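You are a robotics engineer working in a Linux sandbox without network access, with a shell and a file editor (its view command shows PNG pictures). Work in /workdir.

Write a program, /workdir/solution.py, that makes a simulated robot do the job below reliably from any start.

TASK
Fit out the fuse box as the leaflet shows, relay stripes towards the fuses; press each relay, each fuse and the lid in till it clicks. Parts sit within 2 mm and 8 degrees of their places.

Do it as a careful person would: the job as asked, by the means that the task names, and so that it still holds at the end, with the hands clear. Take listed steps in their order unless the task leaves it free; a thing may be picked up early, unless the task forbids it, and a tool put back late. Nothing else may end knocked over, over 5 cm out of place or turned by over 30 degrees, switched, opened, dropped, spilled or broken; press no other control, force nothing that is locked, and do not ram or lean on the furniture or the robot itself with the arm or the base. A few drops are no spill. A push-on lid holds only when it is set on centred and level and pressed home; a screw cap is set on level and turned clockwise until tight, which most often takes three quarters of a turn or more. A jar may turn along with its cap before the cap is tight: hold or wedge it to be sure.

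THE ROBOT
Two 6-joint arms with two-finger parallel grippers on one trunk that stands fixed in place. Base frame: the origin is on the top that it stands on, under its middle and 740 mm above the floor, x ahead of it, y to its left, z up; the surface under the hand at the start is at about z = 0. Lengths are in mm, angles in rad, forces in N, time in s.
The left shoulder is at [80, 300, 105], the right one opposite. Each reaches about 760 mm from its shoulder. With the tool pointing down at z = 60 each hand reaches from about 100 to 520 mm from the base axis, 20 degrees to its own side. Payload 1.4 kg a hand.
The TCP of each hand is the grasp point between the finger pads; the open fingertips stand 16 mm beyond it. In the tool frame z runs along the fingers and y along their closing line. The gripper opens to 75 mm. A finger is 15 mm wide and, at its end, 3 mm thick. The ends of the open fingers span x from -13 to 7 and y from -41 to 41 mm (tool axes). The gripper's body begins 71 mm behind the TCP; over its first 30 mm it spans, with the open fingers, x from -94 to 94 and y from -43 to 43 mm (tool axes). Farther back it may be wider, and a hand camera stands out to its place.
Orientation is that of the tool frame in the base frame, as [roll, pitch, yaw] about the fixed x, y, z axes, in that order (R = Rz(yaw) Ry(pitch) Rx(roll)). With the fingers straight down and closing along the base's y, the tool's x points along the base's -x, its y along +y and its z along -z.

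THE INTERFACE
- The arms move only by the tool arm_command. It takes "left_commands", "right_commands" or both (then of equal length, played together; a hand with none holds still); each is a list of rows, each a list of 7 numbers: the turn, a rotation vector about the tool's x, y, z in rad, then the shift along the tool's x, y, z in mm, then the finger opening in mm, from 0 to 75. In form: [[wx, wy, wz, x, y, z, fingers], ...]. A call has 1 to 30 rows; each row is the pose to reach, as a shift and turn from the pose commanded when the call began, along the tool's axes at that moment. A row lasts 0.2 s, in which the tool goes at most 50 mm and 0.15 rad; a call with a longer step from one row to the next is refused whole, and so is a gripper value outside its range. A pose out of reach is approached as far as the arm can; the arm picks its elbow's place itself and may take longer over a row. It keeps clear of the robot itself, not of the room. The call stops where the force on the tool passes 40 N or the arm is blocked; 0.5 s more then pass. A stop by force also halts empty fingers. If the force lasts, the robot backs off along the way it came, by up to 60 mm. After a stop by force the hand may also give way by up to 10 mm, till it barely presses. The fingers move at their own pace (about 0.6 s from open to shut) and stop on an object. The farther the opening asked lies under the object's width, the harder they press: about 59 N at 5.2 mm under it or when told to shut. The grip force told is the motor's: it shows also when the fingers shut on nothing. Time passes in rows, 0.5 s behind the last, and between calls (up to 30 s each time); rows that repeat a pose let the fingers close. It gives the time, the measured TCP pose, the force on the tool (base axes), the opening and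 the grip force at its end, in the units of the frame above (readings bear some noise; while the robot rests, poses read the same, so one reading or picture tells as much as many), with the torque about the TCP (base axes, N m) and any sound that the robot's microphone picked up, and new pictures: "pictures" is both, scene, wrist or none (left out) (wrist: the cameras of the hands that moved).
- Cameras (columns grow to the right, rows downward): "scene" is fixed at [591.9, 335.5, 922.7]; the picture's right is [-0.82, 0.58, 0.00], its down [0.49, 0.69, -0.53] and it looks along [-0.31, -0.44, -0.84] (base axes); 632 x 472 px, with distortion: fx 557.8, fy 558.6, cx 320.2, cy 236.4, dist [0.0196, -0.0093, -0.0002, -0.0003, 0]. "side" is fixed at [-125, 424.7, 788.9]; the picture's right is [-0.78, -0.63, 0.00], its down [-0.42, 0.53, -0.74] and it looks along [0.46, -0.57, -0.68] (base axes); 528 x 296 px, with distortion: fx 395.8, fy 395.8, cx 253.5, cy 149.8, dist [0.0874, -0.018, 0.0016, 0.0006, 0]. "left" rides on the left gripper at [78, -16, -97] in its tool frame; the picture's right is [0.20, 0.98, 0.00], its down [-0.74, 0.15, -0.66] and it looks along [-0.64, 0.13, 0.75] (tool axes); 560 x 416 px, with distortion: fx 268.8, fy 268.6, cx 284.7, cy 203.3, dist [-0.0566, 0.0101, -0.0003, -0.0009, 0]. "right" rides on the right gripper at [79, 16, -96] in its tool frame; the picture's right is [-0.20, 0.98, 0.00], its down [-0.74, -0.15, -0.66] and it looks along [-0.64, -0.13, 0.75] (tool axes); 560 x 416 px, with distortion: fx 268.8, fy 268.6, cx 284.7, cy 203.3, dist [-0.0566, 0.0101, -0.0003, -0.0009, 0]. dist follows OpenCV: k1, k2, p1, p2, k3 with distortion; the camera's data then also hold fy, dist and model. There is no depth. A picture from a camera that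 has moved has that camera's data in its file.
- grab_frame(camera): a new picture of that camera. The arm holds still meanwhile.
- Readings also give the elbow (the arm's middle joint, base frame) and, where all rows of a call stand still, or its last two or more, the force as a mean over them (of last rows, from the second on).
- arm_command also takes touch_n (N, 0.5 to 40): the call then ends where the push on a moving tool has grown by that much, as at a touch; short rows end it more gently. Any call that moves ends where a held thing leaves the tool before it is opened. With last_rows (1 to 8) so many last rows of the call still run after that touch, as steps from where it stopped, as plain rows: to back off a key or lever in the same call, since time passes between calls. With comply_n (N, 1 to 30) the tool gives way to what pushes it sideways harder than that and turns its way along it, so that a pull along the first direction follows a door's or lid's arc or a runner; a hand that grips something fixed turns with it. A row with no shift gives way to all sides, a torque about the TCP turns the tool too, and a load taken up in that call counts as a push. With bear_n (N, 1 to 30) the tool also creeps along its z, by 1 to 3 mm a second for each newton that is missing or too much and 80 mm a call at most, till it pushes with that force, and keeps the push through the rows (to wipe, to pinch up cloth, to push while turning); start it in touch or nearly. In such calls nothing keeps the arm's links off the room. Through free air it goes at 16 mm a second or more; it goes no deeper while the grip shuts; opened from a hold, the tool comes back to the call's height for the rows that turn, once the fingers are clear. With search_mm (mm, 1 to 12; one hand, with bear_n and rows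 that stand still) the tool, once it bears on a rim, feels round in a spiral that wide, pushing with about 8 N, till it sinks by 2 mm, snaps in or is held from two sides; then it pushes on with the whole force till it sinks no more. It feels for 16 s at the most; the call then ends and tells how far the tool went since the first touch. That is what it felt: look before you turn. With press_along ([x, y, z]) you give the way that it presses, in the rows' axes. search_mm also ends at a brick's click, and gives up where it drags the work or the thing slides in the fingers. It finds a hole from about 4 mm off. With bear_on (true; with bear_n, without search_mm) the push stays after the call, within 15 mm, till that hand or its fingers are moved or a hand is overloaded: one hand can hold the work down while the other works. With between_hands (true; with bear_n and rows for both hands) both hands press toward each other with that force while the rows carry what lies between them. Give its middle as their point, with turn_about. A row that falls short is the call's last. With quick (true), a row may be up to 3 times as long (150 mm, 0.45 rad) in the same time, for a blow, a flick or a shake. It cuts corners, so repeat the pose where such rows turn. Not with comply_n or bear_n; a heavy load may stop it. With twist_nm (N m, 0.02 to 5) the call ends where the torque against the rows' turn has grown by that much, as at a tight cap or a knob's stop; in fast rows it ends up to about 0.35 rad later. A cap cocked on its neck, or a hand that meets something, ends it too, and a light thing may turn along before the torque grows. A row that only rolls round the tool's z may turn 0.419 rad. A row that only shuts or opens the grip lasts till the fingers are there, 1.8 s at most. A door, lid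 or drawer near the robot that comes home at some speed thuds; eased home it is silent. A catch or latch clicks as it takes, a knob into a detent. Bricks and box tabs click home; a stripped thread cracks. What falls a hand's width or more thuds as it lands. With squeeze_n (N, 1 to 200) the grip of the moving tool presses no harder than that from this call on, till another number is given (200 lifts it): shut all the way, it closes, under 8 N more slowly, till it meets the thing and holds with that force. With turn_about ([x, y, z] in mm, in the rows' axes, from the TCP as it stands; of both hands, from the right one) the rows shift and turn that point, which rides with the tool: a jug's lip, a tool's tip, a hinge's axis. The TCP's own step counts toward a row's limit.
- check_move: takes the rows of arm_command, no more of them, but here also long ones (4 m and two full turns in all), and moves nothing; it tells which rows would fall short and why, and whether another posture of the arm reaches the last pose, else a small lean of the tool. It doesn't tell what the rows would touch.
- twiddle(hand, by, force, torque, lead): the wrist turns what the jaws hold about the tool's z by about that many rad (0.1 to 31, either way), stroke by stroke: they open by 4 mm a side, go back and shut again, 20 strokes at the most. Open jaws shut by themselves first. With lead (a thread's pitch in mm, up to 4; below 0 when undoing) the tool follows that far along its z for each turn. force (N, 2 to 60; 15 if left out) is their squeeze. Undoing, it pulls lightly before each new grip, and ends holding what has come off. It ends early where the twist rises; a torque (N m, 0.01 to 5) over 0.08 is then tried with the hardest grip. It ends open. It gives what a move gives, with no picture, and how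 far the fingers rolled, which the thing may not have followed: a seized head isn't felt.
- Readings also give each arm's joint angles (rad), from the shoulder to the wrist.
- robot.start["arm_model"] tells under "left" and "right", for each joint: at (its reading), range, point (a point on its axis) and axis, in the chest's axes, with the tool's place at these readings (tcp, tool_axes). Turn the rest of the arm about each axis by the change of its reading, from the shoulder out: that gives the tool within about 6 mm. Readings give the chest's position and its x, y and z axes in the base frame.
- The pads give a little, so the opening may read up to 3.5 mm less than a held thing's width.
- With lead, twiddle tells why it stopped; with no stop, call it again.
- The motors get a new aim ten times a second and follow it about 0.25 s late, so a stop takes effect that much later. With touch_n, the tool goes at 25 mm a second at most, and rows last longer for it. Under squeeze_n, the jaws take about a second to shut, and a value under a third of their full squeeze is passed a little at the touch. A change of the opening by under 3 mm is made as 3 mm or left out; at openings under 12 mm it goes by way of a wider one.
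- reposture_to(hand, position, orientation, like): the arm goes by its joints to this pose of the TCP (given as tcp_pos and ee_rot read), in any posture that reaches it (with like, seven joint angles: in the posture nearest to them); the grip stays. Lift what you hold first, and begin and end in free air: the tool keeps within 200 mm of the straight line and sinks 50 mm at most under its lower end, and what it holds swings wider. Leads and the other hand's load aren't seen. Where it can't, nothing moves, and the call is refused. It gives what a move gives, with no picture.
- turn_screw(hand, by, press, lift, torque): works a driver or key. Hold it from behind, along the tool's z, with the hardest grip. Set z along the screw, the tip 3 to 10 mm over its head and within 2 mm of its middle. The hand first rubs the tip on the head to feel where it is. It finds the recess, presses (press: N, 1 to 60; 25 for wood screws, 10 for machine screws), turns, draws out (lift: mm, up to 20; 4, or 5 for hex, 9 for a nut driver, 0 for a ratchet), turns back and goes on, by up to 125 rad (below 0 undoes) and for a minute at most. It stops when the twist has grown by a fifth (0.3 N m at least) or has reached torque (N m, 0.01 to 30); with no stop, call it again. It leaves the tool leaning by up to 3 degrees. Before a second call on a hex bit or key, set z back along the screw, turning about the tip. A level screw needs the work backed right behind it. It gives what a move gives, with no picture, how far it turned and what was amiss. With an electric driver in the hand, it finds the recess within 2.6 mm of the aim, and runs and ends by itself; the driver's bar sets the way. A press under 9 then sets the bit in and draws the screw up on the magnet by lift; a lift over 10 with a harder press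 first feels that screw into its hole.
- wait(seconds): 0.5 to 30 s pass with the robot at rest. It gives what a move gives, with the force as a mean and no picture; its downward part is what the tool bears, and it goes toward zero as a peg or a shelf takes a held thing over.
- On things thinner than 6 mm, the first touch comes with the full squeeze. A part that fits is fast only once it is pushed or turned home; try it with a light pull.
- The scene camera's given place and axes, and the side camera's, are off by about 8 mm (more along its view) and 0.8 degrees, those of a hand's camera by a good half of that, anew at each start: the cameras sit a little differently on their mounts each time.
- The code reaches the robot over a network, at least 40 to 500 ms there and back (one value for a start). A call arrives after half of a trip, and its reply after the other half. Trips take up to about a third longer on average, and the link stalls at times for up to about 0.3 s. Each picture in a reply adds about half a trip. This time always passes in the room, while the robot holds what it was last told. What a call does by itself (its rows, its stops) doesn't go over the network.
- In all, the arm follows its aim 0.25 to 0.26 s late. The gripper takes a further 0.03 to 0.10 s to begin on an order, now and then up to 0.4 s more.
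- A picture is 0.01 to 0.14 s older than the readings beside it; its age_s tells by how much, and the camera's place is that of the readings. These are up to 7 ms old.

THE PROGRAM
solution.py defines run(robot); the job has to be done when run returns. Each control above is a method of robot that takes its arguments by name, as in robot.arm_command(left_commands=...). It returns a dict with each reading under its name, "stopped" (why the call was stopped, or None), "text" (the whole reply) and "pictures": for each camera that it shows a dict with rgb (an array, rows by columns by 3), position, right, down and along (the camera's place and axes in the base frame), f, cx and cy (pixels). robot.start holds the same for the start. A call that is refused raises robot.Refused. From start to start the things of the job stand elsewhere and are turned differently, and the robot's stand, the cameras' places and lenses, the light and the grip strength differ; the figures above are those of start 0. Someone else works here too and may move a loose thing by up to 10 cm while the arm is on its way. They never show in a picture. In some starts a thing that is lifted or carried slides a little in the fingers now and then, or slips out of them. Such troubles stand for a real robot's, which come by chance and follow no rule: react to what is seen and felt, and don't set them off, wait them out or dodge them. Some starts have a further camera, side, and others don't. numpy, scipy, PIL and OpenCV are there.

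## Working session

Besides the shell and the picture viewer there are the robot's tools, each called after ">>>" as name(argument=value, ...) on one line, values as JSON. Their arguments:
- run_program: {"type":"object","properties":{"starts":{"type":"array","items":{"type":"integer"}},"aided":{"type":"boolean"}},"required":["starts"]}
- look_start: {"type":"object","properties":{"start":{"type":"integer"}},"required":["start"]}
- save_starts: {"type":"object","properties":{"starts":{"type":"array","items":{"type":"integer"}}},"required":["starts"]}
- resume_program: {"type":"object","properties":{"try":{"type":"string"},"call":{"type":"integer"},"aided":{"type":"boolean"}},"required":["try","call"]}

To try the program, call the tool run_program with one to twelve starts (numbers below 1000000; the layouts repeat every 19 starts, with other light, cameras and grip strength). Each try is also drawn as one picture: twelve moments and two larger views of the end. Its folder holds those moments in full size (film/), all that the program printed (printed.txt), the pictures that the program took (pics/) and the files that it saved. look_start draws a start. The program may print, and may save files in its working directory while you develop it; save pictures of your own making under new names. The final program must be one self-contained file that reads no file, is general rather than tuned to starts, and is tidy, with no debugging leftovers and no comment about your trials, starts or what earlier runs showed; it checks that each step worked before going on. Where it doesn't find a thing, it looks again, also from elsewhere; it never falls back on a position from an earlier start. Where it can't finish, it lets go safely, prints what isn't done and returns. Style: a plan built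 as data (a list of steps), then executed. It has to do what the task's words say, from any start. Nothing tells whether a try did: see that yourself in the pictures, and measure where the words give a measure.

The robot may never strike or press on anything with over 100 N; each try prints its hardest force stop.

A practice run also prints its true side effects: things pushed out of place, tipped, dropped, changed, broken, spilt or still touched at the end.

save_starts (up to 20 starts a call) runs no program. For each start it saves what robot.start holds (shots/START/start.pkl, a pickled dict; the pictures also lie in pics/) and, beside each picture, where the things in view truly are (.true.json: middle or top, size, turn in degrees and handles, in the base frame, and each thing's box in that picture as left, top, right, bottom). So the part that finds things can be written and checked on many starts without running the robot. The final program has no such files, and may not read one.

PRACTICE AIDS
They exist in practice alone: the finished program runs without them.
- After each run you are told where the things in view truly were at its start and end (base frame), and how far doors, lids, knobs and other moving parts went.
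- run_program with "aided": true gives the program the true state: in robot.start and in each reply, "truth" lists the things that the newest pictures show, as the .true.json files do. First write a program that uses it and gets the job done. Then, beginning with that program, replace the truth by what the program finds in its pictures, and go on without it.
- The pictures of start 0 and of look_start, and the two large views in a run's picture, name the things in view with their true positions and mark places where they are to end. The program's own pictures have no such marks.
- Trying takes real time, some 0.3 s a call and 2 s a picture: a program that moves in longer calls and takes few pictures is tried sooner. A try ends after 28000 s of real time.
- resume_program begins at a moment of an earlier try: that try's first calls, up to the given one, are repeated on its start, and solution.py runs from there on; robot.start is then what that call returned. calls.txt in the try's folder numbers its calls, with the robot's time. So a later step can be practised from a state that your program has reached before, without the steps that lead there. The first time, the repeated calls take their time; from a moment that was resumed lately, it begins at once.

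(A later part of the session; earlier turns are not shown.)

```bash
cd /workdir; cat src/i_bench.py src/h_plan.py
```

```text
# ------------------------------------------------------- knowing the table

PARK = np.array([-0.5, -0.25, 1.25, 1.35, 1.57, 0])
LOOKS = {"right": [(310, -110), (330, -430), (490, -150), (120, -90)],
         "left": [(330, 110), (120, 110), (280, 350), (510, 300), (510, 90)]}
BLIND_SPOT = block(ROOM, [-200, 410, 0], [110, 900, 200])  # beside the left arm
UNSEEN = [block(ROOM, [170, -800, 0], [800, 800, 72]), block(ROOM, [0, -200, 0], [800, 200, 52])]


def within(T, x, y, low, high):
    """Which places lie in a rectangle that is given in the frame T."""
    local = place(inv(T), np.stack([x, y, 0 * x], -1))[..., :2]
    return ((local > low) & (local < high)).all(-1)


class Bench(Rig):
    """The robot and what it knows of the things on its table."""

    def __init__(self, robot):
        super().__init__(robot)
        self.boxes, self.views = [], []  # the places that the box has had, and all views of its print
        self.holder = self.leaflet = self.lid = None
        self.parts = []  # the loose ones
        self.seated = []  # with their frames on the box
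        self.surveyed = False
        self.upset = False  # whether there has been trouble in this step, so that a part may have fallen

    @property
    def box(self):
        return self.boxes[-1]

    def blocks(self, without=()):
        edge = 520 if self.holder is None else max(self.holder[1, 3] + 340, 450)
        blocks = [ROBOT[0], BLIND_SPOT, block(ROOM, [-200, edge, 0], [900, 1200, 160]), block(ROOM, [300, edge + 80, 0], [900, 1200, 300])]
        if not self.surveyed and "unknown" not in without:
            blocks += UNSEEN
        if self.leaflet is not None:
            blocks.append(block(self.leaflet @ turn(1, rad(20)), [-3, -216, -70], [200, 216, 286]))
        elif "unknown" not in without:
            blocks.append(block(shift(465) @ turn(1, rad(20)), [0, -900, -50], [300, 900, 900]))
        return blocks + self.stands() + self.loose(without)

    def stands(self):
        """The blocks of the holder, and of the box with what is in it."""
        blocks = [] if self.holder is None else [block(self.holder, [-HOLDER[0], -HOLDER[1], 0], HOLDER)]
        if self.boxes:
            blocks += [block(self.box, [-x, -y, -BOX_HEIGHT], [x, y, z]) for x, y, z in ((135, 60, 0), (150, 68, -43))]
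            blocks += [block(self.box, [-150, -15, -BOX_HEIGHT], [0, 15, -8])]
            blocks += [(self.box @ T, half) for part in self.seated for T, half in part.blocks()[:1 + (part.kind == "lid")]]
        return blocks

    def loose(self, without):
        return [b for thing in self.parts + [self.lid] if thing is not None and thing not in without for b in thing.blocks()]

    def floor(self, x, y, lid=False):
        """The height at which a loose part, or the lid, would rest; NaN where none is to be looked for."""
        heights = np.zeros_like(x)
        if self.holder is not None:
            heights[within(self.holder, x, y, -np.array(HOLDER[:2]), HOLDER[:2])] = HOLDER[2]
        heights[within(self.box, x, y, [-158, -68], [150, 68])] = np.nan
        heights[within(self.box, x, y, [-130, -55], [130, 55])] = BOX_HEIGHT if self.upset else np.nan
        for part in self.seated:
            half = SHAPES[part.kind].half[:2] + 7
            heights[within(self.box @ part.T, x, y, -half, half)] = np.nan
        if self.leaflet is not None:
            heights[within(self.leaflet, x, y, [-8, -218], [400, 218])] = np.nan
        if self.lid is not None and not lid:
            heights[within(self.lid.T, x, y, [-66, -141], [66, 141])] = np.nan
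        heights[(x < 104) & (abs(y) > 192) | (np.hypot(x, y) < 66)] = np.nan
        return heights

    def park(self, arm):
        if abs(arm.q - PARK).max() > 0.08:
            self.travel(arm, arm.links(PARK)[-1], 25)

    def usable(self, picture, box):
        """Which points of the print neither the robot nor a part hides."""
        bodies = [(box @ T, half) for part in self.seated for T, half in part.blocks()[:1]]
        bodies += [(arm.tool @ T, half) for arm in self.arms if arm.load is not None
                   for T, half in arm.load.blocks()[:1 + (arm.load.kind != "lid")]]
        return copy.copy(picture).screen(bodies, 0.6).sees(PRINT_POINTS, box)

    def view_box(self, arm, picture, play):
        """Learns from a picture where the box is and how the arm errs; tells whether it showed the print."""
        count = 0
        if self.boxes:
            box, count, sharpness = seek_print(picture, self.box, self.usable(picture, self.box), play)
        if not count or count < max(0.6 * self.usable(picture, box).sum(), 60):
            box, count, sharpness = find_box(picture, functools.partial(self.usable, picture))
        if not count:
            return False
        if not self.boxes or np.linalg.norm(place(box, PRINT_POINTS) - place(self.box, PRINT_POINTS), axis=1).max() > play:
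            self.boxes.append(planar(*box[:2, 3], yaw_of(box), BOX_HEIGHT))
        self.views.append(dict(arm=arm.name, q=arm.q, lag=arm.lag, seen=inv(picture.pose) @ box,
                               place=len(self.boxes) - 1, weight=view_weight(arm.tool, box, sharpness)))
        self.boxes = calibrate(self.arms, self.boxes, self.views)
        return True

    def find_box(self, arm):
        """Looks for the box where it was, then all over the table."""
        places = [self.box[:2, 3]] * 2 if self.boxes else []
        postures = []
        for x, y in places + LOOKS["right"] + LOOKS["left"][:2] + [(230, -230), (400, -20)]:
            try:
                self.face(arm, (x, y, 30), (260, 300), 35, postures[:1] if len(places) and len(postures) == 1 else ())
            except Trouble:
                continue
            postures.append(arm.q)
            if self.view_box(arm, self.picture(arm), 8 if self.surveyed else 64):
                return
        raise Trouble("the box is not to be seen")

    def calibrate(self, arm):
        """Views the print of the box from postures that differ as much as they can; gives the pictures."""
        if not self.boxes:
            self.find_box(arm)
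        pictures, good = [], 0
        while good < 7:
            if len(pictures) == 12:
                raise Trouble("too few views of the box")
            self.face(arm, self.box[:3, 3], (200, 260), 45 if good < 2 else 35, [picture.q for picture in pictures])
            pictures.append(self.picture(arm))
            good += self.view_box(arm, pictures[-1], 64 if good < 3 else 24)
        return pictures

    def look_around(self, arm, pictures):
        """Adds to the pictures what the arm can see of the table; the left one keeps to its side."""
        chart, fresh = Chart(*TABLE, 10), pictures
        x, y = chart.x, chart.y
        reach = (np.hypot(x - 80, y - 200) < 550) & (y < 440) | (np.hypot(x - 220, y + 290) < 250)
        bare = (x > 25) & (np.hypot(x, y) > 75) & ((x > 115) | (abs(y) < 190))
        blind = np.float32(reach & bare & ((y > 0) | (arm is self.right)))
        blind *= np.random.default_rng(self.routes).uniform(0.7, 1, x.shape)
        self.park(self.other(arm))
        for _ in range(14):
            for _, _, worth in chart.views(fresh, 10):
                blind *= ramp(cv2.erode(worth, np.ones((3, 3))), 0.25, 0.06)
            wants, fresh = blur(blind, 4) * (blind > 0.3), []
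            if wants.max() < 0.03:
                break
            target = np.array([x.flat[wants.argmax()], y.flat[wants.argmax()], 0])
            try:
                self.face(arm, target, (250, 300, 350), 25)
                fresh.append(self.picture(arm))
            except Trouble:
                blind[np.hypot(x - target[0], y - target[1]) < 45] = 0
            blind[np.hypot(x - target[0], y - target[1]) < 25] = 0
            pictures += fresh

    def survey(self):
        """Calibrates both arms on the box and finds all things."""
        self.boxes, self.views, pictures = [], [], []
        for arm in self.arms:
            self.fit_camera(arm)
        for arm in (self.right, self.left):
            self.park(self.other(arm))
            pictures += self.calibrate(arm)
        for arm in self.arms:
            self.look_around(arm, pictures)
        for picture in pictures:
            picture.pose = picture.arm.links(picture.q)[-1] @ picture.arm.mount
        arms = {arm.name: arm for arm in self.arms}
        misses = [gap(arms[view["arm"]].links(view["q"])[-1] @ arms[view["arm"]].mount @ view["seen"], self.boxes[view["place"]])[0]
                  for view in self.views]
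        if np.sort(misses)[-2] > 4:
            raise Trouble("the views of the box disagree")
        self.take_stock(pictures)

    def fit_camera(self, arm):
        """Finds how the camera sits on the hand."""
        self.grip(arm, OPEN)
        fits = [fit_mount([self.picture(arm)], MOUNTS[arm.name], OPEN)]
        for x, y in LOOKS[arm.name]:
            if fits[-1][1] > 0.55:
                break
            self.park(self.other(arm))
            self.face(arm, (x, y, 0), (300, 340), 35)
            fits.append(fit_mount([self.picture(arm)], MOUNTS[arm.name], OPEN))
        arm.mount = max(fits, key=lambda fit: fit[1])[0]

    def look_again(self):
        """Finds all things anew, from other places than before."""
        self.surveyed, pictures = False, []
        for arm in self.arms:
            self.look_around(arm, pictures)
        self.surveyed = True
        self.find_box(self.right)
        self.take_stock(pictures)

    def take_stock(self, pictures):
        """Finds the things in pictures of the whole table."""
        self.leaflet, self.holder, self.lid, self.parts = find_leaflet(pictures), find_holder(pictures), None, []
        if not any(part.kind == "lid" for part in self.seated):
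            self.lid = find_lid(pictures, self.floor)
        wanted = self.wanted()
        for part in self.loose_parts(pictures, Chart(*TABLE, 2)):
            if wanted[part.colour] > 0 or part.fit > 0.55:
                wanted[part.colour] -= 1
                self.parts.append(part)
        self.surveyed = True

    def wanted(self):
        """How many parts of each colour aren't in the box yet."""
        return collections.Counter(FUSES + RELAYS) - collections.Counter(part.colour for part in self.seated)

    def loose_parts(self, pictures, chart):
        """The parts that the pictures show on a chart, the surest first."""
        kept = []
        for part in sorted(find_parts(pictures, chart, self.floor, list(self.wanted()), self.upset), key=lambda each: -each.fit):
            if part.T[2, 2] > 0.7 and abs(part.T[2, 3] - HOLDER[2]) < 5:
                slots = place(self.holder, [(x, y, HOLDER[2]) for x, y, _, _ in SLOTS[part.kind]])
                if np.linalg.norm(slots - part.T[:3, 3], axis=1).min() > 8:
                    continue
            if part.fit > 0.3 and all(np.linalg.norm(part.middle - other.middle) > 20 for other in kept):
                kept.append(part)
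        return kept

    def inspect(self, part):
        """Looks closely at a part and its neighbours; gives the part as it is found, or None."""
        postures = []
        for arm in (self.left, self.left, self.right):
            try:
                self.park(self.other(arm))
                self.face(arm, part.middle, (170, 200, 240), 20, postures if arm is self.left else ())
            except Trouble:
                continue
            postures.append(arm.q)
            found = [new for new in self.loose_parts([self.picture(arm).screen(self.stands(), -1.5)], Chart(part.middle, 140, 2)) if new.fit > 0.45]
            self.parts = found + [old for old in self.parts if all(np.linalg.norm(new.middle - old.middle) > 20 for new in found)]
            alike = [new for new in found if new.colour == part.colour]
            same = [new for new in alike if np.linalg.norm(new.middle - part.middle) < 20]
            if same:
                return same[0]
            if alike and len(postures) > 1:
                break
        self.parts = [old for old in self.parts if old is not part]
        return None

    def inspect_lid(self):
        """Looks closely at the lid where it was; failing that, all over the table."""
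        arm, postures = self.right, []
        for look in range(4):
            if self.lid is None or look == 2:
                self.look_again()
            if self.lid is None:
                break
            self.face(arm, self.lid.middle, (200, 240), 20, postures[-1:])
            postures.append(arm.q)
            picture = self.picture(arm)
            for lid in (self.lid, find_lid([picture], self.floor)):
                T, share = locate(picture, "lid", "black", lid.T[:3, 3], ["sunk"], 9) if lid else (None, 0)
                if share > 0.55:
                    self.lid = Thing("black", T)
                    return
        raise Trouble("the lid is not to be seen")

    def pick_out(self, colour):
        """A loose part of this colour that has just been seen from close by."""
        def ease(part):
            return max([grip.score + 3 * grip.ready for grip in choose_grips(self, part, self.arms)], default=-9) + 10 * min(part.fit, 0.6)

        for search in range(3):
            for _ in range(4):
                own = [part for part in self.parts if part.colour == colour]
                part = self.inspect(max(own, key=ease)) if own else None
                if part is not None:
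                    return part
            if search < 2:
                self.upset = self.upset or search > 0
                self.look_again()
        raise Trouble(f"no {colour} {KINDS[colour]} is to be seen")


# ------------------------------------------------------------ choosing grips

Grip = collections.namedtuple("Grip", "arm frame width opening ready score")  # the tool's frame on the thing


def pinch(point, yaw, tilt, roll=0.0):
    """Tool frames with the pads at a point. A negative tilt lowers the camera."""
    return shift(*point) @ turn(2, yaw) @ turn(0, roll) @ DOWN @ turn(1, tilt) @ shift(*-PAD)


def lowest(frames, balls):
    return (place(frames, balls[:, :3])[..., 2] - balls[:, 3]).min(-1)


def table_grips(part):
    """Ways to take a resting part: tool frames, the width between the pads, and which allow a handover."""
    T, (thick, wide, tall), pins = part.T, BODY[part.kind], PINS[part.kind]
    if abs(T[2, 2]) > 0.7:
        tilts = [-50, -45, -40, 25, 30, 35]
        holds = [(1, [0, 0, tall / 2], wide)] + [(0, [0, 0, tall / 2], thick)] * (part.kind == "relay")
    else:
        tilts = [-45, -35, -25, -12, 0, 12, 22, 32]
        holds = [(1, [0, 0, 6], wide)] + [(2, [0, y, (tall - pins) / 2], tall + pins) for y in ((-8, 8) if part.kind == "fuse" else (0,))]
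    for axis, point, width in holds:
        yaw, tilt, roll = grid(math.atan2(-T[0, axis], T[1, axis]) + np.array([0, math.pi]), rad(tilts), rad([-5, 0, 5]))
        frames = pinch(spot(T, point), yaw, tilt, roll)
        if abs(T[2, 2]) > 0.7:
            yield frames, width, np.zeros(len(frames), bool), abs(roll)
            continue
        headward = frames[:, :3, 0] @ T[:3, 2] > 0
        ready = (axis == 1) & np.where(headward, tilt > rad(-15), tilt < rad(-20))
        for height in ([0.5] if part.kind == "fuse" else [6, 12]):
            drop = lowest(frames, hand_balls(width)[:2 * len(FINGER_BALLS)]) - (T[2, 3] - thick / 2 + height)
            yield shift(z=-drop) @ frames, width, ready, abs(roll) + 0.15 * abs(tilt) + 0.1 * (axis == 2) + 0.005 * height


def choose_grips(rig, part, arms):
    """The grips on a resting part that are in reach and clear of other things, the surest first."""
    blocks, found = rig.blocks((part,)) + ROBOT, []
    for frames, width, ready, awkward in table_grips(part):
        for arm in arms:
            reach = np.minimum(arm.slack(frames), arm.slack(shift(z=50) @ frames))
            own = np.flatnonzero(reach > 0.04)
            if not len(own):
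                continue
            q = arm.joints(frames[own])
            room = rig.room_at(arm, (part,), alone=True, fingers=False, shy=0)(q)
            ease = 8 * np.minimum(reach[own] - 0.3, 0) + 0.1 * np.minimum(body_room(*arm_balls(arm, q, False)) - 35, 0)
            for play in (7, 4.5, 2.5):
                fingers = hand_balls(width + 2 * play)[:2 * len(FINGER_BALLS)]
                clear = np.minimum(distance(place(frames[own], fingers[:, :3]), fingers[:, 3], blocks), room / 2)
                scores = np.minimum(clear, play) + ease - 10 * awkward[own]
                found += [Grip(arm, inv(part.T) @ frames[k], width, width + 2 * play, ready[k] and arm is rig.left, score)
                          for k, score, free in zip(own, scores, clear) if free > 1.2]
    return sorted(found, key=lambda grip: -grip.score)


def choose_bed(rig, arm):
    """The tool frame at which an arm can let go of its part, so that it lies free and handy for the left hand."""
    part = arm.load
    x, y = grid(np.arange(110, 480, 22.0), np.arange(-260, 300, 22.0))
    beds = np.c_[x, y, 0 * x + 4][:, None]
    free = np.minimum(np.minimum(distance(beds, 0, rig.blocks()), distance(beds, 55, ROBOT)), 75)
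    handy = free - 0.06 * np.hypot(x - 260, y - 80) - 0.03 * np.hypot(x - arm.tool[0, 3], y - arm.tool[1, 3])
    index, yaw, raised, rolled = grid(np.argsort(-handy)[:40], rad(np.arange(0, 360, 30)), rad([0, 10, 20, 30, 45, 60]),
                                      rad([0, 180] if part.kind == "fuse" else [0, 90, 180, 270]))
    grounds = planar(x[index], y[index], yaw)
    frames = grounds @ turn(1, raised) @ rests(part.kind)["flat"] @ turn(2, rolled) @ inv(part.T)
    again = np.max([rig.left.slack(grounds @ pinch([5, 0, 5], turned, rad(tilt))) for turned, tilt in ((0, 0), (math.pi, -25))], 0)
    good = frames[:, 2, 2] < -0.6
    frames, scores = frames[good], (handy[index] / 15 - 5 * raised + 8 * np.minimum(again, 0.4))[good]
    balls = np.vstack([hand_balls(arm.opening + 16)[:2 * len(FINGER_BALLS)], part.balls()])
    frames = shift(z=1 - lowest(frames, balls)) @ frames
    reach = np.minimum(arm.slack(frames), arm.slack(shift(z=50) @ frames))
    scores += np.where(reach > 0.08, 8 * np.minimum(reach, 0.3), -99) + 3 * np.minimum(lowest(frames, HAND_BALLS) / 20, 1)
    order = np.argsort(-scores)[:400]
    order = order[reach[order] > 0.08]
    if len(order):
        room = rig.room_at(arm, alone=True, fingers=False)(arm.joints(frames[order]))
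        clear = np.minimum(room, distance(place(frames[order], balls[:, :3]), balls[:, 3], rig.blocks()))
        best = np.argmax(np.where(clear > 6, scores[order] + np.minimum(clear, 25) / 5, -999))
        if clear[best] > 6:
            return frames[order[best]]
    raise Trouble("no free place to lay a part on")


def pressing_reach(arm, T, grips):
    """How far the joints stay from their limits while a thing is brought to the frame T and pressed home, with each grip."""
    pressed = np.array([arm.pressing(T @ grip, spot(inv(grip), [0, 0, -5]), 25) for grip in grips])
    return np.min([slack(pressed) + 0.05] + [arm.slack(shift(z=z) @ T @ grips) for z in (-8, 35)], 0)


def head_grip(arm, kind, socket, closing):
    """The tool's frame on a part, closing along the part's x (0) or y (1), that best reaches its socket."""
    yaw, tilt = grid(rad(np.array([90, 270]) - 90 * closing), rad(np.arange(-30, 11, 5)))
    grips = pinch([0, 0, BODY[kind][2] - 9], yaw, tilt)
    reach = pressing_reach(arm, socket, grips)
    if reach.max() < 0:
        raise Trouble("the socket is out of reach")
    return grips[np.argmax(np.where(reach > 0, np.minimum(reach, 0.3) - 0.5 * abs(tilt + rad(14)), -9))]


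def choose_meeting(rig, grips):
    """Where a part is best held for passing it on, with these tool frames on it: low, over bare table."""
    random = np.random.default_rng(rig.routes)
    frames = shift(*random.uniform([120, -150, 90], [420, 250, 260], (20000, 3)).T)
    frames[:, :3, :3] = Rotation.from_quat(random.normal(size=(len(frames), 4))).as_matrix()
    rooms, blocks = [rig.room_at(arm, alone=True) for arm in rig.arms], rig.blocks()
    for _ in range(5):
        tools = [(arm, room, frames @ grip @ shift(z=-back)) for arm, room, grip in zip(rig.arms, rooms, grips) for back in (0, 55)]
        scores = np.min([arm.slack(T) for arm, _, T in tools], 0)
        keep = np.argsort(-(np.minimum(scores, 0.35) - frames[:, 2, 3] / 2500))[:120]
        frames, scores = frames[keep], scores[keep]
        for arm, room, T in tools:
            scores = np.minimum(scores, np.nan_to_num(room(arm.joints(T[keep])) / 100, nan=-9))
        bare = distance(frames[:, None, :3, 3] * [1, 1, 0], 0, blocks)
        order = np.argsort(-(np.minimum(scores, 0.35) - frames[:, 2, 3] / 1500 + np.minimum(bare, 50) / 800))[:15]
        best, score = frames[order[0]], scores[order[0]]
        nudges = shift(*random.normal(0, 15, (3, 15 * 40)))
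        nudges[:, :3, :3] = Rotation.from_rotvec(random.normal(0, 0.1, (len(nudges), 3))).as_matrix()
        frames = np.vstack([best[None], np.repeat(frames[order], 40, 0) @ nudges])
    return best, score


def lid_grip(rig, lid):
    """The right hand's grip on the lid's handle, and the seat, of two, that it reaches best with it."""
    arm = rig.right
    yaw, tilt = grid(rad([90, 270]), rad(np.arange(-30, 31, 5)))
    grips = pinch([0, 0, 0], yaw, tilt)
    grips = shift(z=2.5 - lowest(grips, hand_balls(0)[:len(FINGER_BALLS)])) @ grips
    seats = SOCKETS["lid"][0] @ turn(2, [0, math.pi])
    taking = np.minimum(arm.slack(lid.T @ grips), arm.slack(shift(z=35) @ lid.T @ grips))
    reach = np.array([np.minimum(taking, pressing_reach(arm, rig.box @ seat, grips)) for seat in seats])
    way, best = np.unravel_index(np.argmax(np.minimum(reach, 0.3) - 0.3 * abs(tilt + rad(10))), reach.shape)
    return Grip(arm, grips[best], BODY["lid"][0], 36, True, 9), seats[way]
```

```bash
cd /workdir; cat src/c_sight.py src/c_thing.py
```

```text
# ---------------------------------------------------------------- pictures

WOOD = np.array([0.14, 0.32])  # redness and warmth of the table


class Picture:
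    """A picture, its lens and the camera's frame in the room."""

    screens = []  # the solids of things that may hide others

    def __init__(self, data, pose=None):
        self.rgb = np.asarray(data["rgb"])
        self.focal = np.array([data["f"], data.get("fy", data["f"])])
        self.centre = np.array([data["cx"], data["cy"]])
        self.dist = np.array(data.get("dist", [0] * 5), float)
        if pose is None:
            u, _, v = np.linalg.svd(np.c_[data["right"], data["down"], data["along"]])
            pose = shift(*data["position"])
            pose[:3, :3] = u @ v
        self.pose = pose
        self.solids = []  # the robot's, in the camera's frame
        self.cast = np.zeros(2)

    def sees(self, points, thing=None):
        """Which points are in the picture and not behind the robot or a screen."""
        local = place(inv(self.pose) if thing is None else inv(self.pose) @ thing, points)
        return (local[:, 2] > 30) & self.inside(self.project(local)) & ~shaded(local, self.solids + self.screens)

    def screen(self, blocks, rim):
        """Takes it that these blocks, each with a rim round it, hide what is behind them."""
        self.screens = [solid(place(inv(self.pose) @ T, CORNERS * np.maximum(half + rim, 0.2))) for T, half in blocks]
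        return self

    def free(self):
        """1 where the picture doesn't show the robot."""
        height, width = self.rgb.shape[:2]
        rows, columns = grid(np.arange(1.5, height, 4), np.arange(1.5, width, 4))
        far = 2000 * self.rays(np.c_[columns, rows]) @ self.pose[:3, :3]
        mask = (~shaded(far, self.solids)).reshape(len(np.unique(rows)), -1).astype(np.float32)
        mask = cv2.resize(cv2.erode(mask, np.ones((3, 3))), (width, height), interpolation=cv2.INTER_NEAREST)
        mask[[0, -1]] = mask[:, [0, -1]] = 0
        return mask

    def raw_tones(self):
        """Redness, warmth and lightness of each pixel, all logarithmic."""
        mix = np.float32([[1, 0.5, 1 / 3], [-1, 0.5, 1 / 3], [0, -1, 1 / 3]])
        return np.log(blur(self.rgb.astype(np.float32), 0.7) + 12) @ mix

    def wood(self):
        """The tones of the table in this picture."""
        tones = self.raw_tones[::3, ::3][self.free[::3, ::3] > 0]
        wooden = (abs(tones - [0.22, 0.45, 5]) < [0.22, 0.35, 1.1]).all(1)
        return np.median(tones[wooden], 0) if wooden.sum() > 200 else np.array([*WOOD + self.cast, 4.8])

    def tones(self):
        """The tones without the camera's cast, lightness counted from the table's."""
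        return self.raw_tones - np.float32([*self.cast, self.wood[2]])

    def project(self, local):
        """Pixels of points that are given in the camera's frame."""
        depth = np.maximum(local[..., 2], 1.0)
        x, y = local[..., 0] / depth, local[..., 1] / depth
        r = np.minimum(x * x + y * y, 3)
        k1, k2, p1, p2, k3 = self.dist
        g = 1 + r * (k1 + r * (k2 + r * k3))
        bent = np.stack([x * g + 2 * p1 * x * y + p2 * (r + 2 * x * x),
                         y * g + p1 * (r + 2 * y * y) + 2 * p2 * x * y], -1)
        return bent * self.focal + self.centre

    def pixels(self, points, thing=None):
        """Pixels of points of the room, or of a thing with the given frame."""
        seen = inv(self.pose)
        return self.project(place(seen if thing is None else seen @ thing, points))

    def rays(self, pixels):
        lens = np.array([[self.focal[0], 0, self.centre[0]], [0, self.focal[1], self.centre[1]], [0, 0, 1]])
        flat = cv2.undistortPoints(np.array(pixels, float).reshape(-1, 1, 2), lens, self.dist).reshape(-1, 2)
        return np.c_[flat, np.ones(len(flat))] @ self.pose[:3, :3].T

    def at_height(self, pixels, z):
        rays = self.rays(pixels)
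        return self.pose[:3, 3] + rays * (z - self.pose[2, 3]) / np.minimum(rays[:, 2:], -1e-3)

    def inside(self, pixels, rim=3):
        size = np.array(self.rgb.shape[1::-1])
        return ((pixels > rim) & (pixels < size - 1 - rim)).all(-1)

    def flatten(self, image, plane, half, step):
        """The image as it lies on the xy plane of a frame: rows along y, columns along x."""
        x, y = np.meshgrid(*(np.arange(step / 2 - h, h, step) for h in half))
        return sample(image, self.pixels(np.stack([x, y, 0 * x], -1).reshape(-1, 3), plane).reshape(*x.shape, 2))

    def across(self, thing, points, ways):
        """Pixels of points on a thing's lines, and the lines' normals in the picture."""
        at = self.pixels(points, thing)
        along = self.pixels(points + 0.3 * ways, thing) - at
        along /= np.linalg.norm(along, axis=-1, keepdims=True) + 1e-9
        return at, np.stack([along[..., 1], -along[..., 0]], -1)


def solid(points):
    """The planes that enclose the points, as rows of an outward normal and an offset."""
    return np.unique(ConvexHull(points).equations.round(5), axis=0)


def shaded(points, solids):
    """Which points a solid hides from the origin."""
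    out = np.zeros(len(points), bool)
    for planes in solids:
        slopes = points @ planes[:, :3].T + 1e-9
        cuts = -planes[:, 3] / slopes
        out |= np.where(slopes < 0, cuts, 0).max(1, initial=0) < np.where(slopes > 0, cuts, 1).min(1, initial=1)
    return out


def sample(image, pixels, how=cv2.INTER_LINEAR):
    pixels = np.clip(pixels, -1e4, 1e4).astype(np.float32)
    return cv2.remap(image, pixels[..., 0], pixels[..., 1], how, borderMode=cv2.BORDER_REPLICATE)


def blur(image, sigma):
    return cv2.GaussianBlur(image, (0, 0), sigma)


def profiles(image, at, normals, reach):
    """Values across lines, four to the pixel, out to `reach` pixels on both sides."""
    steps = np.arange(-reach, reach + 0.01, 0.25)
    return sample(image, at[:, None] + normals[:, None] * steps[:, None], cv2.INTER_CUBIC)


def peaks(response):
    """Offset from the middle, in pixels, and height of the peak of each profile."""
    rows = np.arange(len(response))
    k = np.clip(response.argmax(1), 2, response.shape[1] - 3)
    a, b, c = (response[rows, k + d] for d in (-2, 0, 2))
    fine = np.clip((a - c) / np.minimum(a - 2 * b + c, -1e-6), -2, 2)
    return (k + fine - (response.shape[1] - 1) / 2) / 4, b


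def edge_loss(count):
    """A loss that forgives strays among the first `count` misses only."""
    def loss(z):
        rho = np.array([z, np.ones_like(z), np.zeros_like(z)])
        grown = 1 + z[:count]
        rho[:, :count] = np.log(grown), 1 / grown, -1 / grown ** 2
        return rho
    return loss


# --------------------------------------------------------- the print of the box

def print_lines():
    points, ways = [], []
    for kind, (a, b) in OUTLINE.items():
        for socket in SOCKETS[kind]:
            lines = [((s * a, t * (b - 2.5), 0), (0, 1, 0)) for s in (-1, 1) for t in np.linspace(-1, 1, 12)]
            lines += [((t * (a - 2.5), b, 0), (1, 0, 0)) for t in np.linspace(-1, 1, round(a * 0.75))]
            points += [spot(socket, point) for point, _ in lines]
            ways += [way for _, way in lines]
    return np.array(points), np.array(ways, float)


def drawing(half, step, shapes):
    """Rectangles (x, y, half width, half height, value), laid out as Picture.flatten does."""
    image = np.zeros((round(half[1] * 8), round(half[0] * 8)), np.float32)
    for x, y, a, b, value in shapes:
        rows, columns = ([round(4 * (c + h + s * r)) for s in (-1, 1)]
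                         for c, h, r in ((y, half[1], b), (x, half[0], a)))
        image[slice(*rows), slice(*columns)] = value
    return cv2.resize(image, None, fx=0.25 / step, fy=0.25 / step, interpolation=cv2.INTER_AREA)


def print_shapes():
    shapes = []
    for kind, (a, b) in OUTLINE.items():
        for socket in SOCKETS[kind]:
            x, y = socket[:2, 3]
            shapes += [(x, y, a + 0.6, b + 0.6, 1), (x, y, a - 0.6, b - 0.6, 0)]
            shapes.append((x, y - 21, 5, 3, 0.5) if kind == "fuse" else (x, y - 18.7, 11, 1.2, 1))
    return shapes


PRINT_POINTS, PRINT_WAYS = print_lines()
PRINT_HALF = np.array([128, 56])


def track_print(picture, box, usable, reaches=(3, 1.5, 1.5), spread=(1, 1, 1, 99, 99, 99)):
    """Fits the box's frame to the white lines; gives it, the lines' count and their weight."""
    grey, x = blur(picture.rgb.astype(np.float32).mean(2), 0.6), np.zeros(6)
    for reach in reaches:
        at, normals = picture.across(box @ frame(x), PRINT_POINTS, PRINT_WAYS)
        cut = profiles(grey, at, normals, reach + 2)
        _, heights = peaks(cut[:, 8:-8] - np.maximum(cut[:, :-16], cut[:, 16:]))
        found = usable & picture.inside(at) & (heights > 10)
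        if found.sum() < 30:
            return box, 0, None
        offsets, _ = peaks(2 * cut[:, 8:-8] - cut[:, :-16] - cut[:, 16:])
        points, normals, goal = PRINT_POINTS[found], normals[found], (at + normals * offsets[:, None])[found]
        fit = least_squares(lambda x: np.r_[((picture.pixels(points, box @ frame(x)) - goal) * normals).sum(1), 0.6 * x / spread],
                            x, loss=edge_loss(len(goal)), f_scale=reach / 5, x_scale=[0.01] * 3 + [1] * 3, max_nfev=15)
        x = fit.x
    return box @ frame(x), int((abs(fit.fun[:-6]) < 0.5).sum()), fit.jac.T @ fit.jac / 0.5 ** 2


def seek_print(picture, box, usable, play):
    """As track_print, for a box that may be `play` mm from where it is thought to be."""
    light = np.log(picture.rgb.astype(np.float32).min(2) + 25)
    pattern = drawing(PRINT_HALF, 1, print_shapes())
    pattern = blur(pattern, 1.5) - blur(pattern, 4)
    matches = []
    for yaw, z in zip(*grid(rad(np.arange(-play // 8, play // 8 + 1) * 1.5), np.arange(-(play // 16), play // 16 + 1) * 9)):
        plane = box @ planar(0, 0, yaw, z)
        flat = picture.flatten(light, plane, PRINT_HALF + play, 1)
        score = cv2.matchTemplate(np.clip(blur(flat, 1) - blur(flat, 3), -0.1, 0.15), pattern, cv2.TM_CCORR)
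        _, best, _, (x, y) = cv2.minMaxLoc(score)
        matches.append((best, plane @ shift(x - play, y - play)))
    matches.sort(key=lambda match: -match[0])
    fits = [track_print(picture, plane, usable, (5, 3, 1.5)) for _, plane in matches[:4]]
    box = max(fits, key=lambda fit: fit[1])[0]
    slips = [x for x in (0, -31, 31, -62, 62) if abs(x) < 1.5 * play]
    return max((track_print(picture, box @ shift(x), usable) for x in slips), key=lambda fit: fit[1])


# ------------------------------------------------- the hand in its own camera

MOUNTS = {"left": frame([*rad([-34.35, -27.97, 74.71]), 78.1, -16.2, -96.25]),
          "right": frame([*rad([-29.5, -36.25, 96.8]), 78.1, 16.2, -96.25])}
TIP = 16.0  # the fingertips' distance beyond the TCP
PAD = np.array([-0.5, 0, TIP - 4])  # where the fingers hold, on the tool


def finger_lines(opening):
    """Points on the outline of both fingers as the hand's camera sees them, and its direction."""
    corners = [(-37, 1.4, -18), (-20.2, 0.1, 0), (-6, 0, TIP), (5, 0, TIP), (5, 2.8, TIP), (5, 7.63, -10.8), (5, 16.55, -32)]
    spans = [(0.05, 0.95, 6), (0.05, 0.85, 6), (0.3, 0.7, 3), (0.35, 0.65, 4), (0.12, 0.85, 8), (0.15, 1, 8)]
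    points, ways = [], []
    for side in (-1, 1):
        line = (np.array(corners) + [0, opening / 2, 0]) * [1, side, 1]
        for a, b, span in zip(line, line[1:], spans):
            points += [a + (b - a) * t for t in np.linspace(*span)]
            ways += [side * (b - a) / np.linalg.norm(b - a)] * span[2]
    return np.array(points), np.array(ways)


def fit_mount(pictures, mount, opening):
    """The camera's true frame on the tool, from the outline of the fingers; also the share that fits."""
    points, ways = finger_lines(opening)
    warm = blur(np.median([p.rgb.astype(np.float32) @ np.float32([1, 0.3, -0.3]) for p in pictures], 0), 0.6)
    view = copy.copy(pictures[0])
    view.pose = mount
    _, normals = view.across(None, points, ways)
    slips = np.stack(grid(np.arange(-11, 11.1, 0.75), np.arange(-11, 11.1, 0.75), np.arange(-14, 14.1, 2)), -1)
    at = view.project(place(inv(mount), points) - slips[:, None])
    soft = blur(warm, 1.2)
    rise = sample(soft, at + normals) - sample(soft, at - normals)
    x = np.r_[0, 0, 0, slips[np.clip(rise, 0, 16).sum(1).argmax()]]
    spread = np.array([0.005, 0.005, 0.005, 3, 3, 5])
    for reach in (4, 2, 1.5):
        view.pose = mount @ frame(x)
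        at, normals = view.across(None, points, ways)
        cut = profiles(warm, at, normals, reach + 1.5)
        offsets, heights = peaks(cut[:, 8:] - cut[:, :-8])
        goal = at + normals * offsets[:, None]

        def misses(x):
            seen = view.project(place(inv(mount @ frame(x)), points))
            return np.r_[((seen - goal) * normals).sum(1) * (heights > 8), 0.15 * x / spread]

        fit = least_squares(misses, x, loss="soft_l1", f_scale=reach / 6, x_scale="jac")
        x = fit.x
    return mount @ frame(x), np.mean((abs(fit.fun[:-6]) < 0.4) & (heights > 8))


# ------------------------------------------------------- the parts in a picture

FLAT = np.float32([0.05, 0.15, 0])  # the tones that all colours fade to in shade and glare
# Each colour's hue and its spread in degrees, and its least depth.
HUES = {"red": (31, 14, 0.4), "orange": (67, 9, 0.62), "yellow": (89, 13, 0.5),
        "green": (173, 20, 0.25), "teal": (213, 14, 0.25), "blue": (245, 14, 0.45)}
# The range of lightness of what has no hue.
SHADES = {"black": (-9, -0.45), "grey": (-1.0, 0.35), "white": (0.1, 9), "metal": (-9, 9)}


def ramp(x, start, end):
    return np.clip((x - start) / (end - start), 0, 1)


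def likeness(tones, colour):
    """How much tones look like a colour, from 0 to 1."""
    if colour in SHADES:
        red, warm, light = np.moveaxis(tones, -1, 0)
        low, high = SHADES[colour]
        plain = ramp(0.4 * red + 0.92 * warm, 0.24, 0.1) * ramp(np.hypot(red, warm), 0.45, 0.3)
        return plain * ramp(light, low - 0.15, low + 0.15) * ramp(light, high + 0.15, high - 0.15)
    red, warm, _ = np.moveaxis(tones - FLAT, -1, 0)
    hue, width, least = HUES[colour]
    off = abs((np.degrees(np.arctan2(warm, red)) - hue + 180) % 360 - 180)
    return ramp(off, 1.3 * width, 0.7 * width) * ramp(np.hypot(red, warm), 0.75 * least, 1.25 * least)


def own_likeness(tones, colour, held):
    """As likeness; the shade of a hand leaves less to tell a held thing's colour by."""
    if not held:
        return likeness(tones, colour)
    return 0.3 + 0.7 * likeness(tones, "metal" if colour in ("grey", "white") else colour)


class Cuboid:
    """Points on the twelve edges of a body that stands on its frame's xy plane."""

    def __init__(self, size, rounding):
        self.half, self.rounding = np.array(size) / 2, rounding
        self.middle = np.array([0, 0, self.half[2]])
        signs, ways, places = [], [], []
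        for axis, a, b in itertools.product(range(3), (-1, 1), (-1, 1)):
            for t in np.linspace(-1, 1, 2 + min(int(size[axis] / 4), 10)) * (self.half[axis] - 2):
                signs.append(np.roll([0, a, b], axis))
                ways.append(np.eye(3)[axis])
                places.append(ways[-1] * t)
        self.signs, self.ways = np.array(signs), np.array(ways)
        self.points = self.middle + self.signs * (self.half - rounding) + places

    def outline(self, picture, frames):
        """For each frame: the edges' pixels, their outward normals, and their share in the outline."""
        seen = inv(picture.pose) @ frames
        eyes = inv(seen)[..., None, :3, 3] - self.middle
        facing = (self.signs * eyes > self.half - self.rounding).sum(-1)
        local = place(seen, self.points)
        at = picture.project(local)
        along = picture.project(place(seen, self.points + self.ways)) - at
        lengths = np.linalg.norm(along, axis=-1) + 1e-9
        normals = along[..., ::-1] * [1, -1] / lengths[..., None]
        normals *= np.sign(((at - picture.project(place(seen, [self.middle]))) * normals).sum(-1))[..., None]
        scale = picture.focal[0] / np.maximum(local[..., 2], 30)
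        return at + normals * (self.rounding * scale)[..., None], normals, (facing == 1) * np.minimum(lengths / scale, 1)


SHAPES = {"fuse": Cuboid(BODY["fuse"], 0.3), "relay": Cuboid(BODY["relay"], 1.0), "lid": Cuboid(BODY["lid"], 1.2)}


def outline_scores(picture, kind, colour, frames, shown=None, held=False):
    """How well a body's outline fits the picture at each of the frames, from 0 to 1."""
    at, normals, shares = SHAPES[kind].outline(picture, frames)
    shares = shares * (sample(picture.free, at) if shown is None else shown)
    inner, outer = (sample(picture.tones, at + step * normals) for step in (-2, 2))
    contrast = ramp(np.linalg.norm((inner - outer) * np.float32([1, 1, 0.6]), axis=-1), 0.03, 0.3)
    fits = own_likeness(inner, colour, held) * contrast * (1 - (0.3 if colour in SHADES else 0.8) * likeness(outer, colour))
    return (fits * shares).sum(-1) / np.maximum(shares.sum(-1), 12)


FIXED = 1e-4  # the spread of what a fit is to leave alone


def fit_outline(picture, kind, colour, T, spread, axes, held=False):
    """Moves the frame T onto the body's outline, by about `spread` along `axes`; also gives the share that fits."""
    shape, x, spread = SHAPES[kind], np.zeros(7), np.r_[spread, 0.3]  # the last: pixels by which blur widens it
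    image = blur(picture.rgb.astype(np.float32), 0.5)

    def moved(x):
        return T @ axes @ frame(x) @ inv(axes)

    for reach in (2.5, 1.5):
        at, normals, shares = shape.outline(picture, moved(x))
        used = (shares > 0.15) & picture.sees(shape.points + 0.5 * shape.signs * [1, 0, 1], moved(x))
        if used.sum() < 8:
            return T, 0.0
        at, normals, shares = at[used], normals[used], shares[used]
        cut = profiles(image, at, normals, reach + 1.25)
        offsets, heights = peaks(np.linalg.norm(cut[:, 6:] - cut[:, :-6], axis=-1))
        goal = at + normals * offsets[:, None]
        own = own_likeness(sample(picture.tones, (goal - 2.5 * normals)[None])[0], colour, held)
        weights = ramp(heights, 4, 14) * ramp(own, 0.05, 0.4) * (abs(offsets) < reach + 0.25)

        def misses(x):
            seen = shape.outline(picture, moved(x))[0][used]
            return np.r_[(((seen - goal) * normals).sum(1) + x[6]) * weights * np.sqrt(shares), 0.6 * x / spread]

        fit = least_squares(misses, x, loss=edge_loss(len(goal)), f_scale=reach / 3, x_scale=spread, max_nfev=10)
        x = fit.x
    return moved(x), np.average(weights * (abs(fit.fun[:-7]) < 0.8), weights=shares)


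def rests(kind):
    """The ways in which a part can rest, as frames from the point of the surface under its body."""
    thick, _, tall = BODY[kind]
    return {"flat": shift(tall / 2, 0, thick / 2) @ turn(1, -math.pi / 2), "sunk": np.eye(4),
            "upright": shift(z=PINS[kind]), "inverted": shift(z=tall) @ turn(1, math.pi)}


def tones_at(picture, kind, T, points, beside=False):
    """The tones at points of a part; NaN where they are hidden, or not seen `beside` its body."""
    shape, seen = SHAPES[kind], inv(picture.pose) @ T
    body = solid(place(seen, shape.middle + (shape.half - 0.3) * CORNERS))
    shown = picture.sees(points, T) & ~shaded(place(seen, points) * (2 if beside else 1), [body])
    return np.where(shown[:, None], sample(picture.tones, picture.pixels(points, T)[None])[0], np.nan)


def pin_score(picture, kind, T):
    """How clearly the pins show where the frame puts them, from 0 to 1."""
    x, own, beside = (0, [-8.25, -8.25, 8.25, 8.25], [-15, -1, 1, 15]) if kind == "fuse" else (6, [-6, -2, 2, 6], [-15, -16, 16, 15])
    on, off = (tones_at(picture, kind, T, np.stack(grid([x], y, [-4, -6, -8, -10]), -1), True) for y in (own, beside))
    metal = likeness(on, "metal")
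    marks = metal * (1 - likeness(off, "metal") + ramp(np.linalg.norm(on - off, axis=1), 0.05, 0.35)) / 2
    return np.nansum(marks) / max(np.isfinite(marks).sum(), 6)


def stripe_scores(picture, T):
    """How much darker than the rest the head of a relay is at the stripe's place, for each quarter turn."""
    points = np.stack(grid(np.linspace(-6, 6, 5), [-10.3, -9.5, -8.7], [BODY["relay"][2]]), -1)
    lights = np.array([tones_at(picture, "relay", T @ turn(2, k * math.pi / 2), points)[:, 2] for k in range(4)])
    counts = np.isfinite(lights).sum(1)
    means = np.where(counts >= 6, np.nansum(lights, 1) / np.maximum(counts, 1), np.nan)
    if np.isfinite(means).sum() < 3:
        return np.zeros(4)
    return np.nan_to_num([np.nanmin(np.delete(means, k)) - means[k] for k in range(4)])


def way_round(picture, kind, T, pose):
    """Of the turns about the upright that leave a body's outline alike, the one that its marks bear out, and how clearly."""
    if pose == "inverted" or pose != "flat" and kind != "relay":
        return T, 0.3
    turns, middle = 4 if kind == "relay" else 2, spot(T, SHAPES[kind].middle)
    frames = planar(*middle[:2], np.arange(turns) * 2 * math.pi / turns) @ shift(*-middle[:2]) @ T
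    if pose != "flat":
        marks = 0.6 * ramp(stripe_scores(picture, T), 0.05, 0.3)
    else:
        marks = np.array([pin_score(picture, kind, each) for each in frames])
        way = picture.pose[:3, 3] - middle
        for k in np.flatnonzero((frames[:, :3, 2] @ way > 0.25 * np.linalg.norm(way)) & (kind == "relay")):
            marks[k] += 0.15 * ramp(stripe_scores(picture, frames[k]).max(), 0.15, 0.35)
    return frames[marks.argmax()], marks.max() - np.sort(marks)[-2]


def locate(picture, kind, colour, near, poses, reach=6):
    """The frame of a part that rests in one of the poses near a point of a surface, and how well it fits."""
    steps, found = np.arange(-reach, reach + 0.1, 1.5), []
    x, y, yaw = grid(steps, steps, rad(np.arange(0, 90 if kind == "relay" else 180, 6)))
    for pose in poses:
        frames = planar(near[0] + x, near[1] + y, yaw, near[2]) @ rests(kind)[pose]
        T, _ = fit_resting(picture, kind, colour, frames[outline_scores(picture, kind, colour, frames).argmax()])
        T, mark = way_round(picture, kind, T, pose)
        found.append((outline_scores(picture, kind, colour, T[None])[0] + 0.5 * min(mark, 0.5), mark, T))
    _, mark, T = max(found, key=lambda each: each[0])
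    T, share = fit_resting(picture, kind, colour, T)
    return T, share * ramp(mark, 0, 0.2)


def fit_resting(picture, kind, colour, T):
    """As fit_outline, for a thing that can only slide and turn on its surface."""
    upward = abs(T[2, :3]) > 0.7
    return fit_outline(picture, kind, colour, T, np.r_[np.where(upward, 0.1, FIXED), np.where(upward, FIXED, 4)], shift(*SHAPES[kind].middle))


def locate_held(picture, thing, tool):
    """The frame on a tool of a thing that may have slid between its pads, and how well it fits."""
    colour, shape, T = thing.colour, SHAPES[thing.kind], tool @ thing.T
    ray = thing.middle - (inv(tool) @ picture.pose)[:3, 3]
    axes = tool @ turn(1, math.atan2(ray[0], ray[2]))  # a slide along their z doesn't show
    slides = np.arange(-12, 12.1, 0.5)
    frames = axes @ shift(slides) @ inv(axes) @ T
    shown = picture.sees(shape.points + 0.5 * shape.signs * [1, 0, 1], T)
    costs = 0.09 * ramp(abs(slides), 0.5, 2.5) + 0.004 * abs(slides)
    T = frames[(outline_scores(picture, thing.kind, colour, frames, shown, True) - costs).argmax()]
    T, share = fit_outline(picture, thing.kind, colour, T, [FIXED] * 3 + [0.5, 0.3, FIXED], inv(T) @ axes, True)
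    return inv(tool) @ T, share


def locate_offered(picture, thing, T):
    """The frame of a thing that the other hand holds near the frame T, and how well it fits."""
    colour, shape = thing.colour, SHAPES[thing.kind]
    x, y = grid(*[np.arange(-7, 7.1, 1)] * 2)
    frames = picture.pose @ shift(x, y) @ inv(picture.pose) @ T
    shown = picture.sees(shape.points + 0.5 * shape.signs, T)
    T = frames[(outline_scores(picture, thing.kind, colour, frames, shown, True) - 0.015 * np.hypot(x, y)).argmax()]
    return fit_outline(picture, thing.kind, colour, T, [FIXED] * 3 + [1, 1, 0.1], inv(T) @ picture.pose, True)
```

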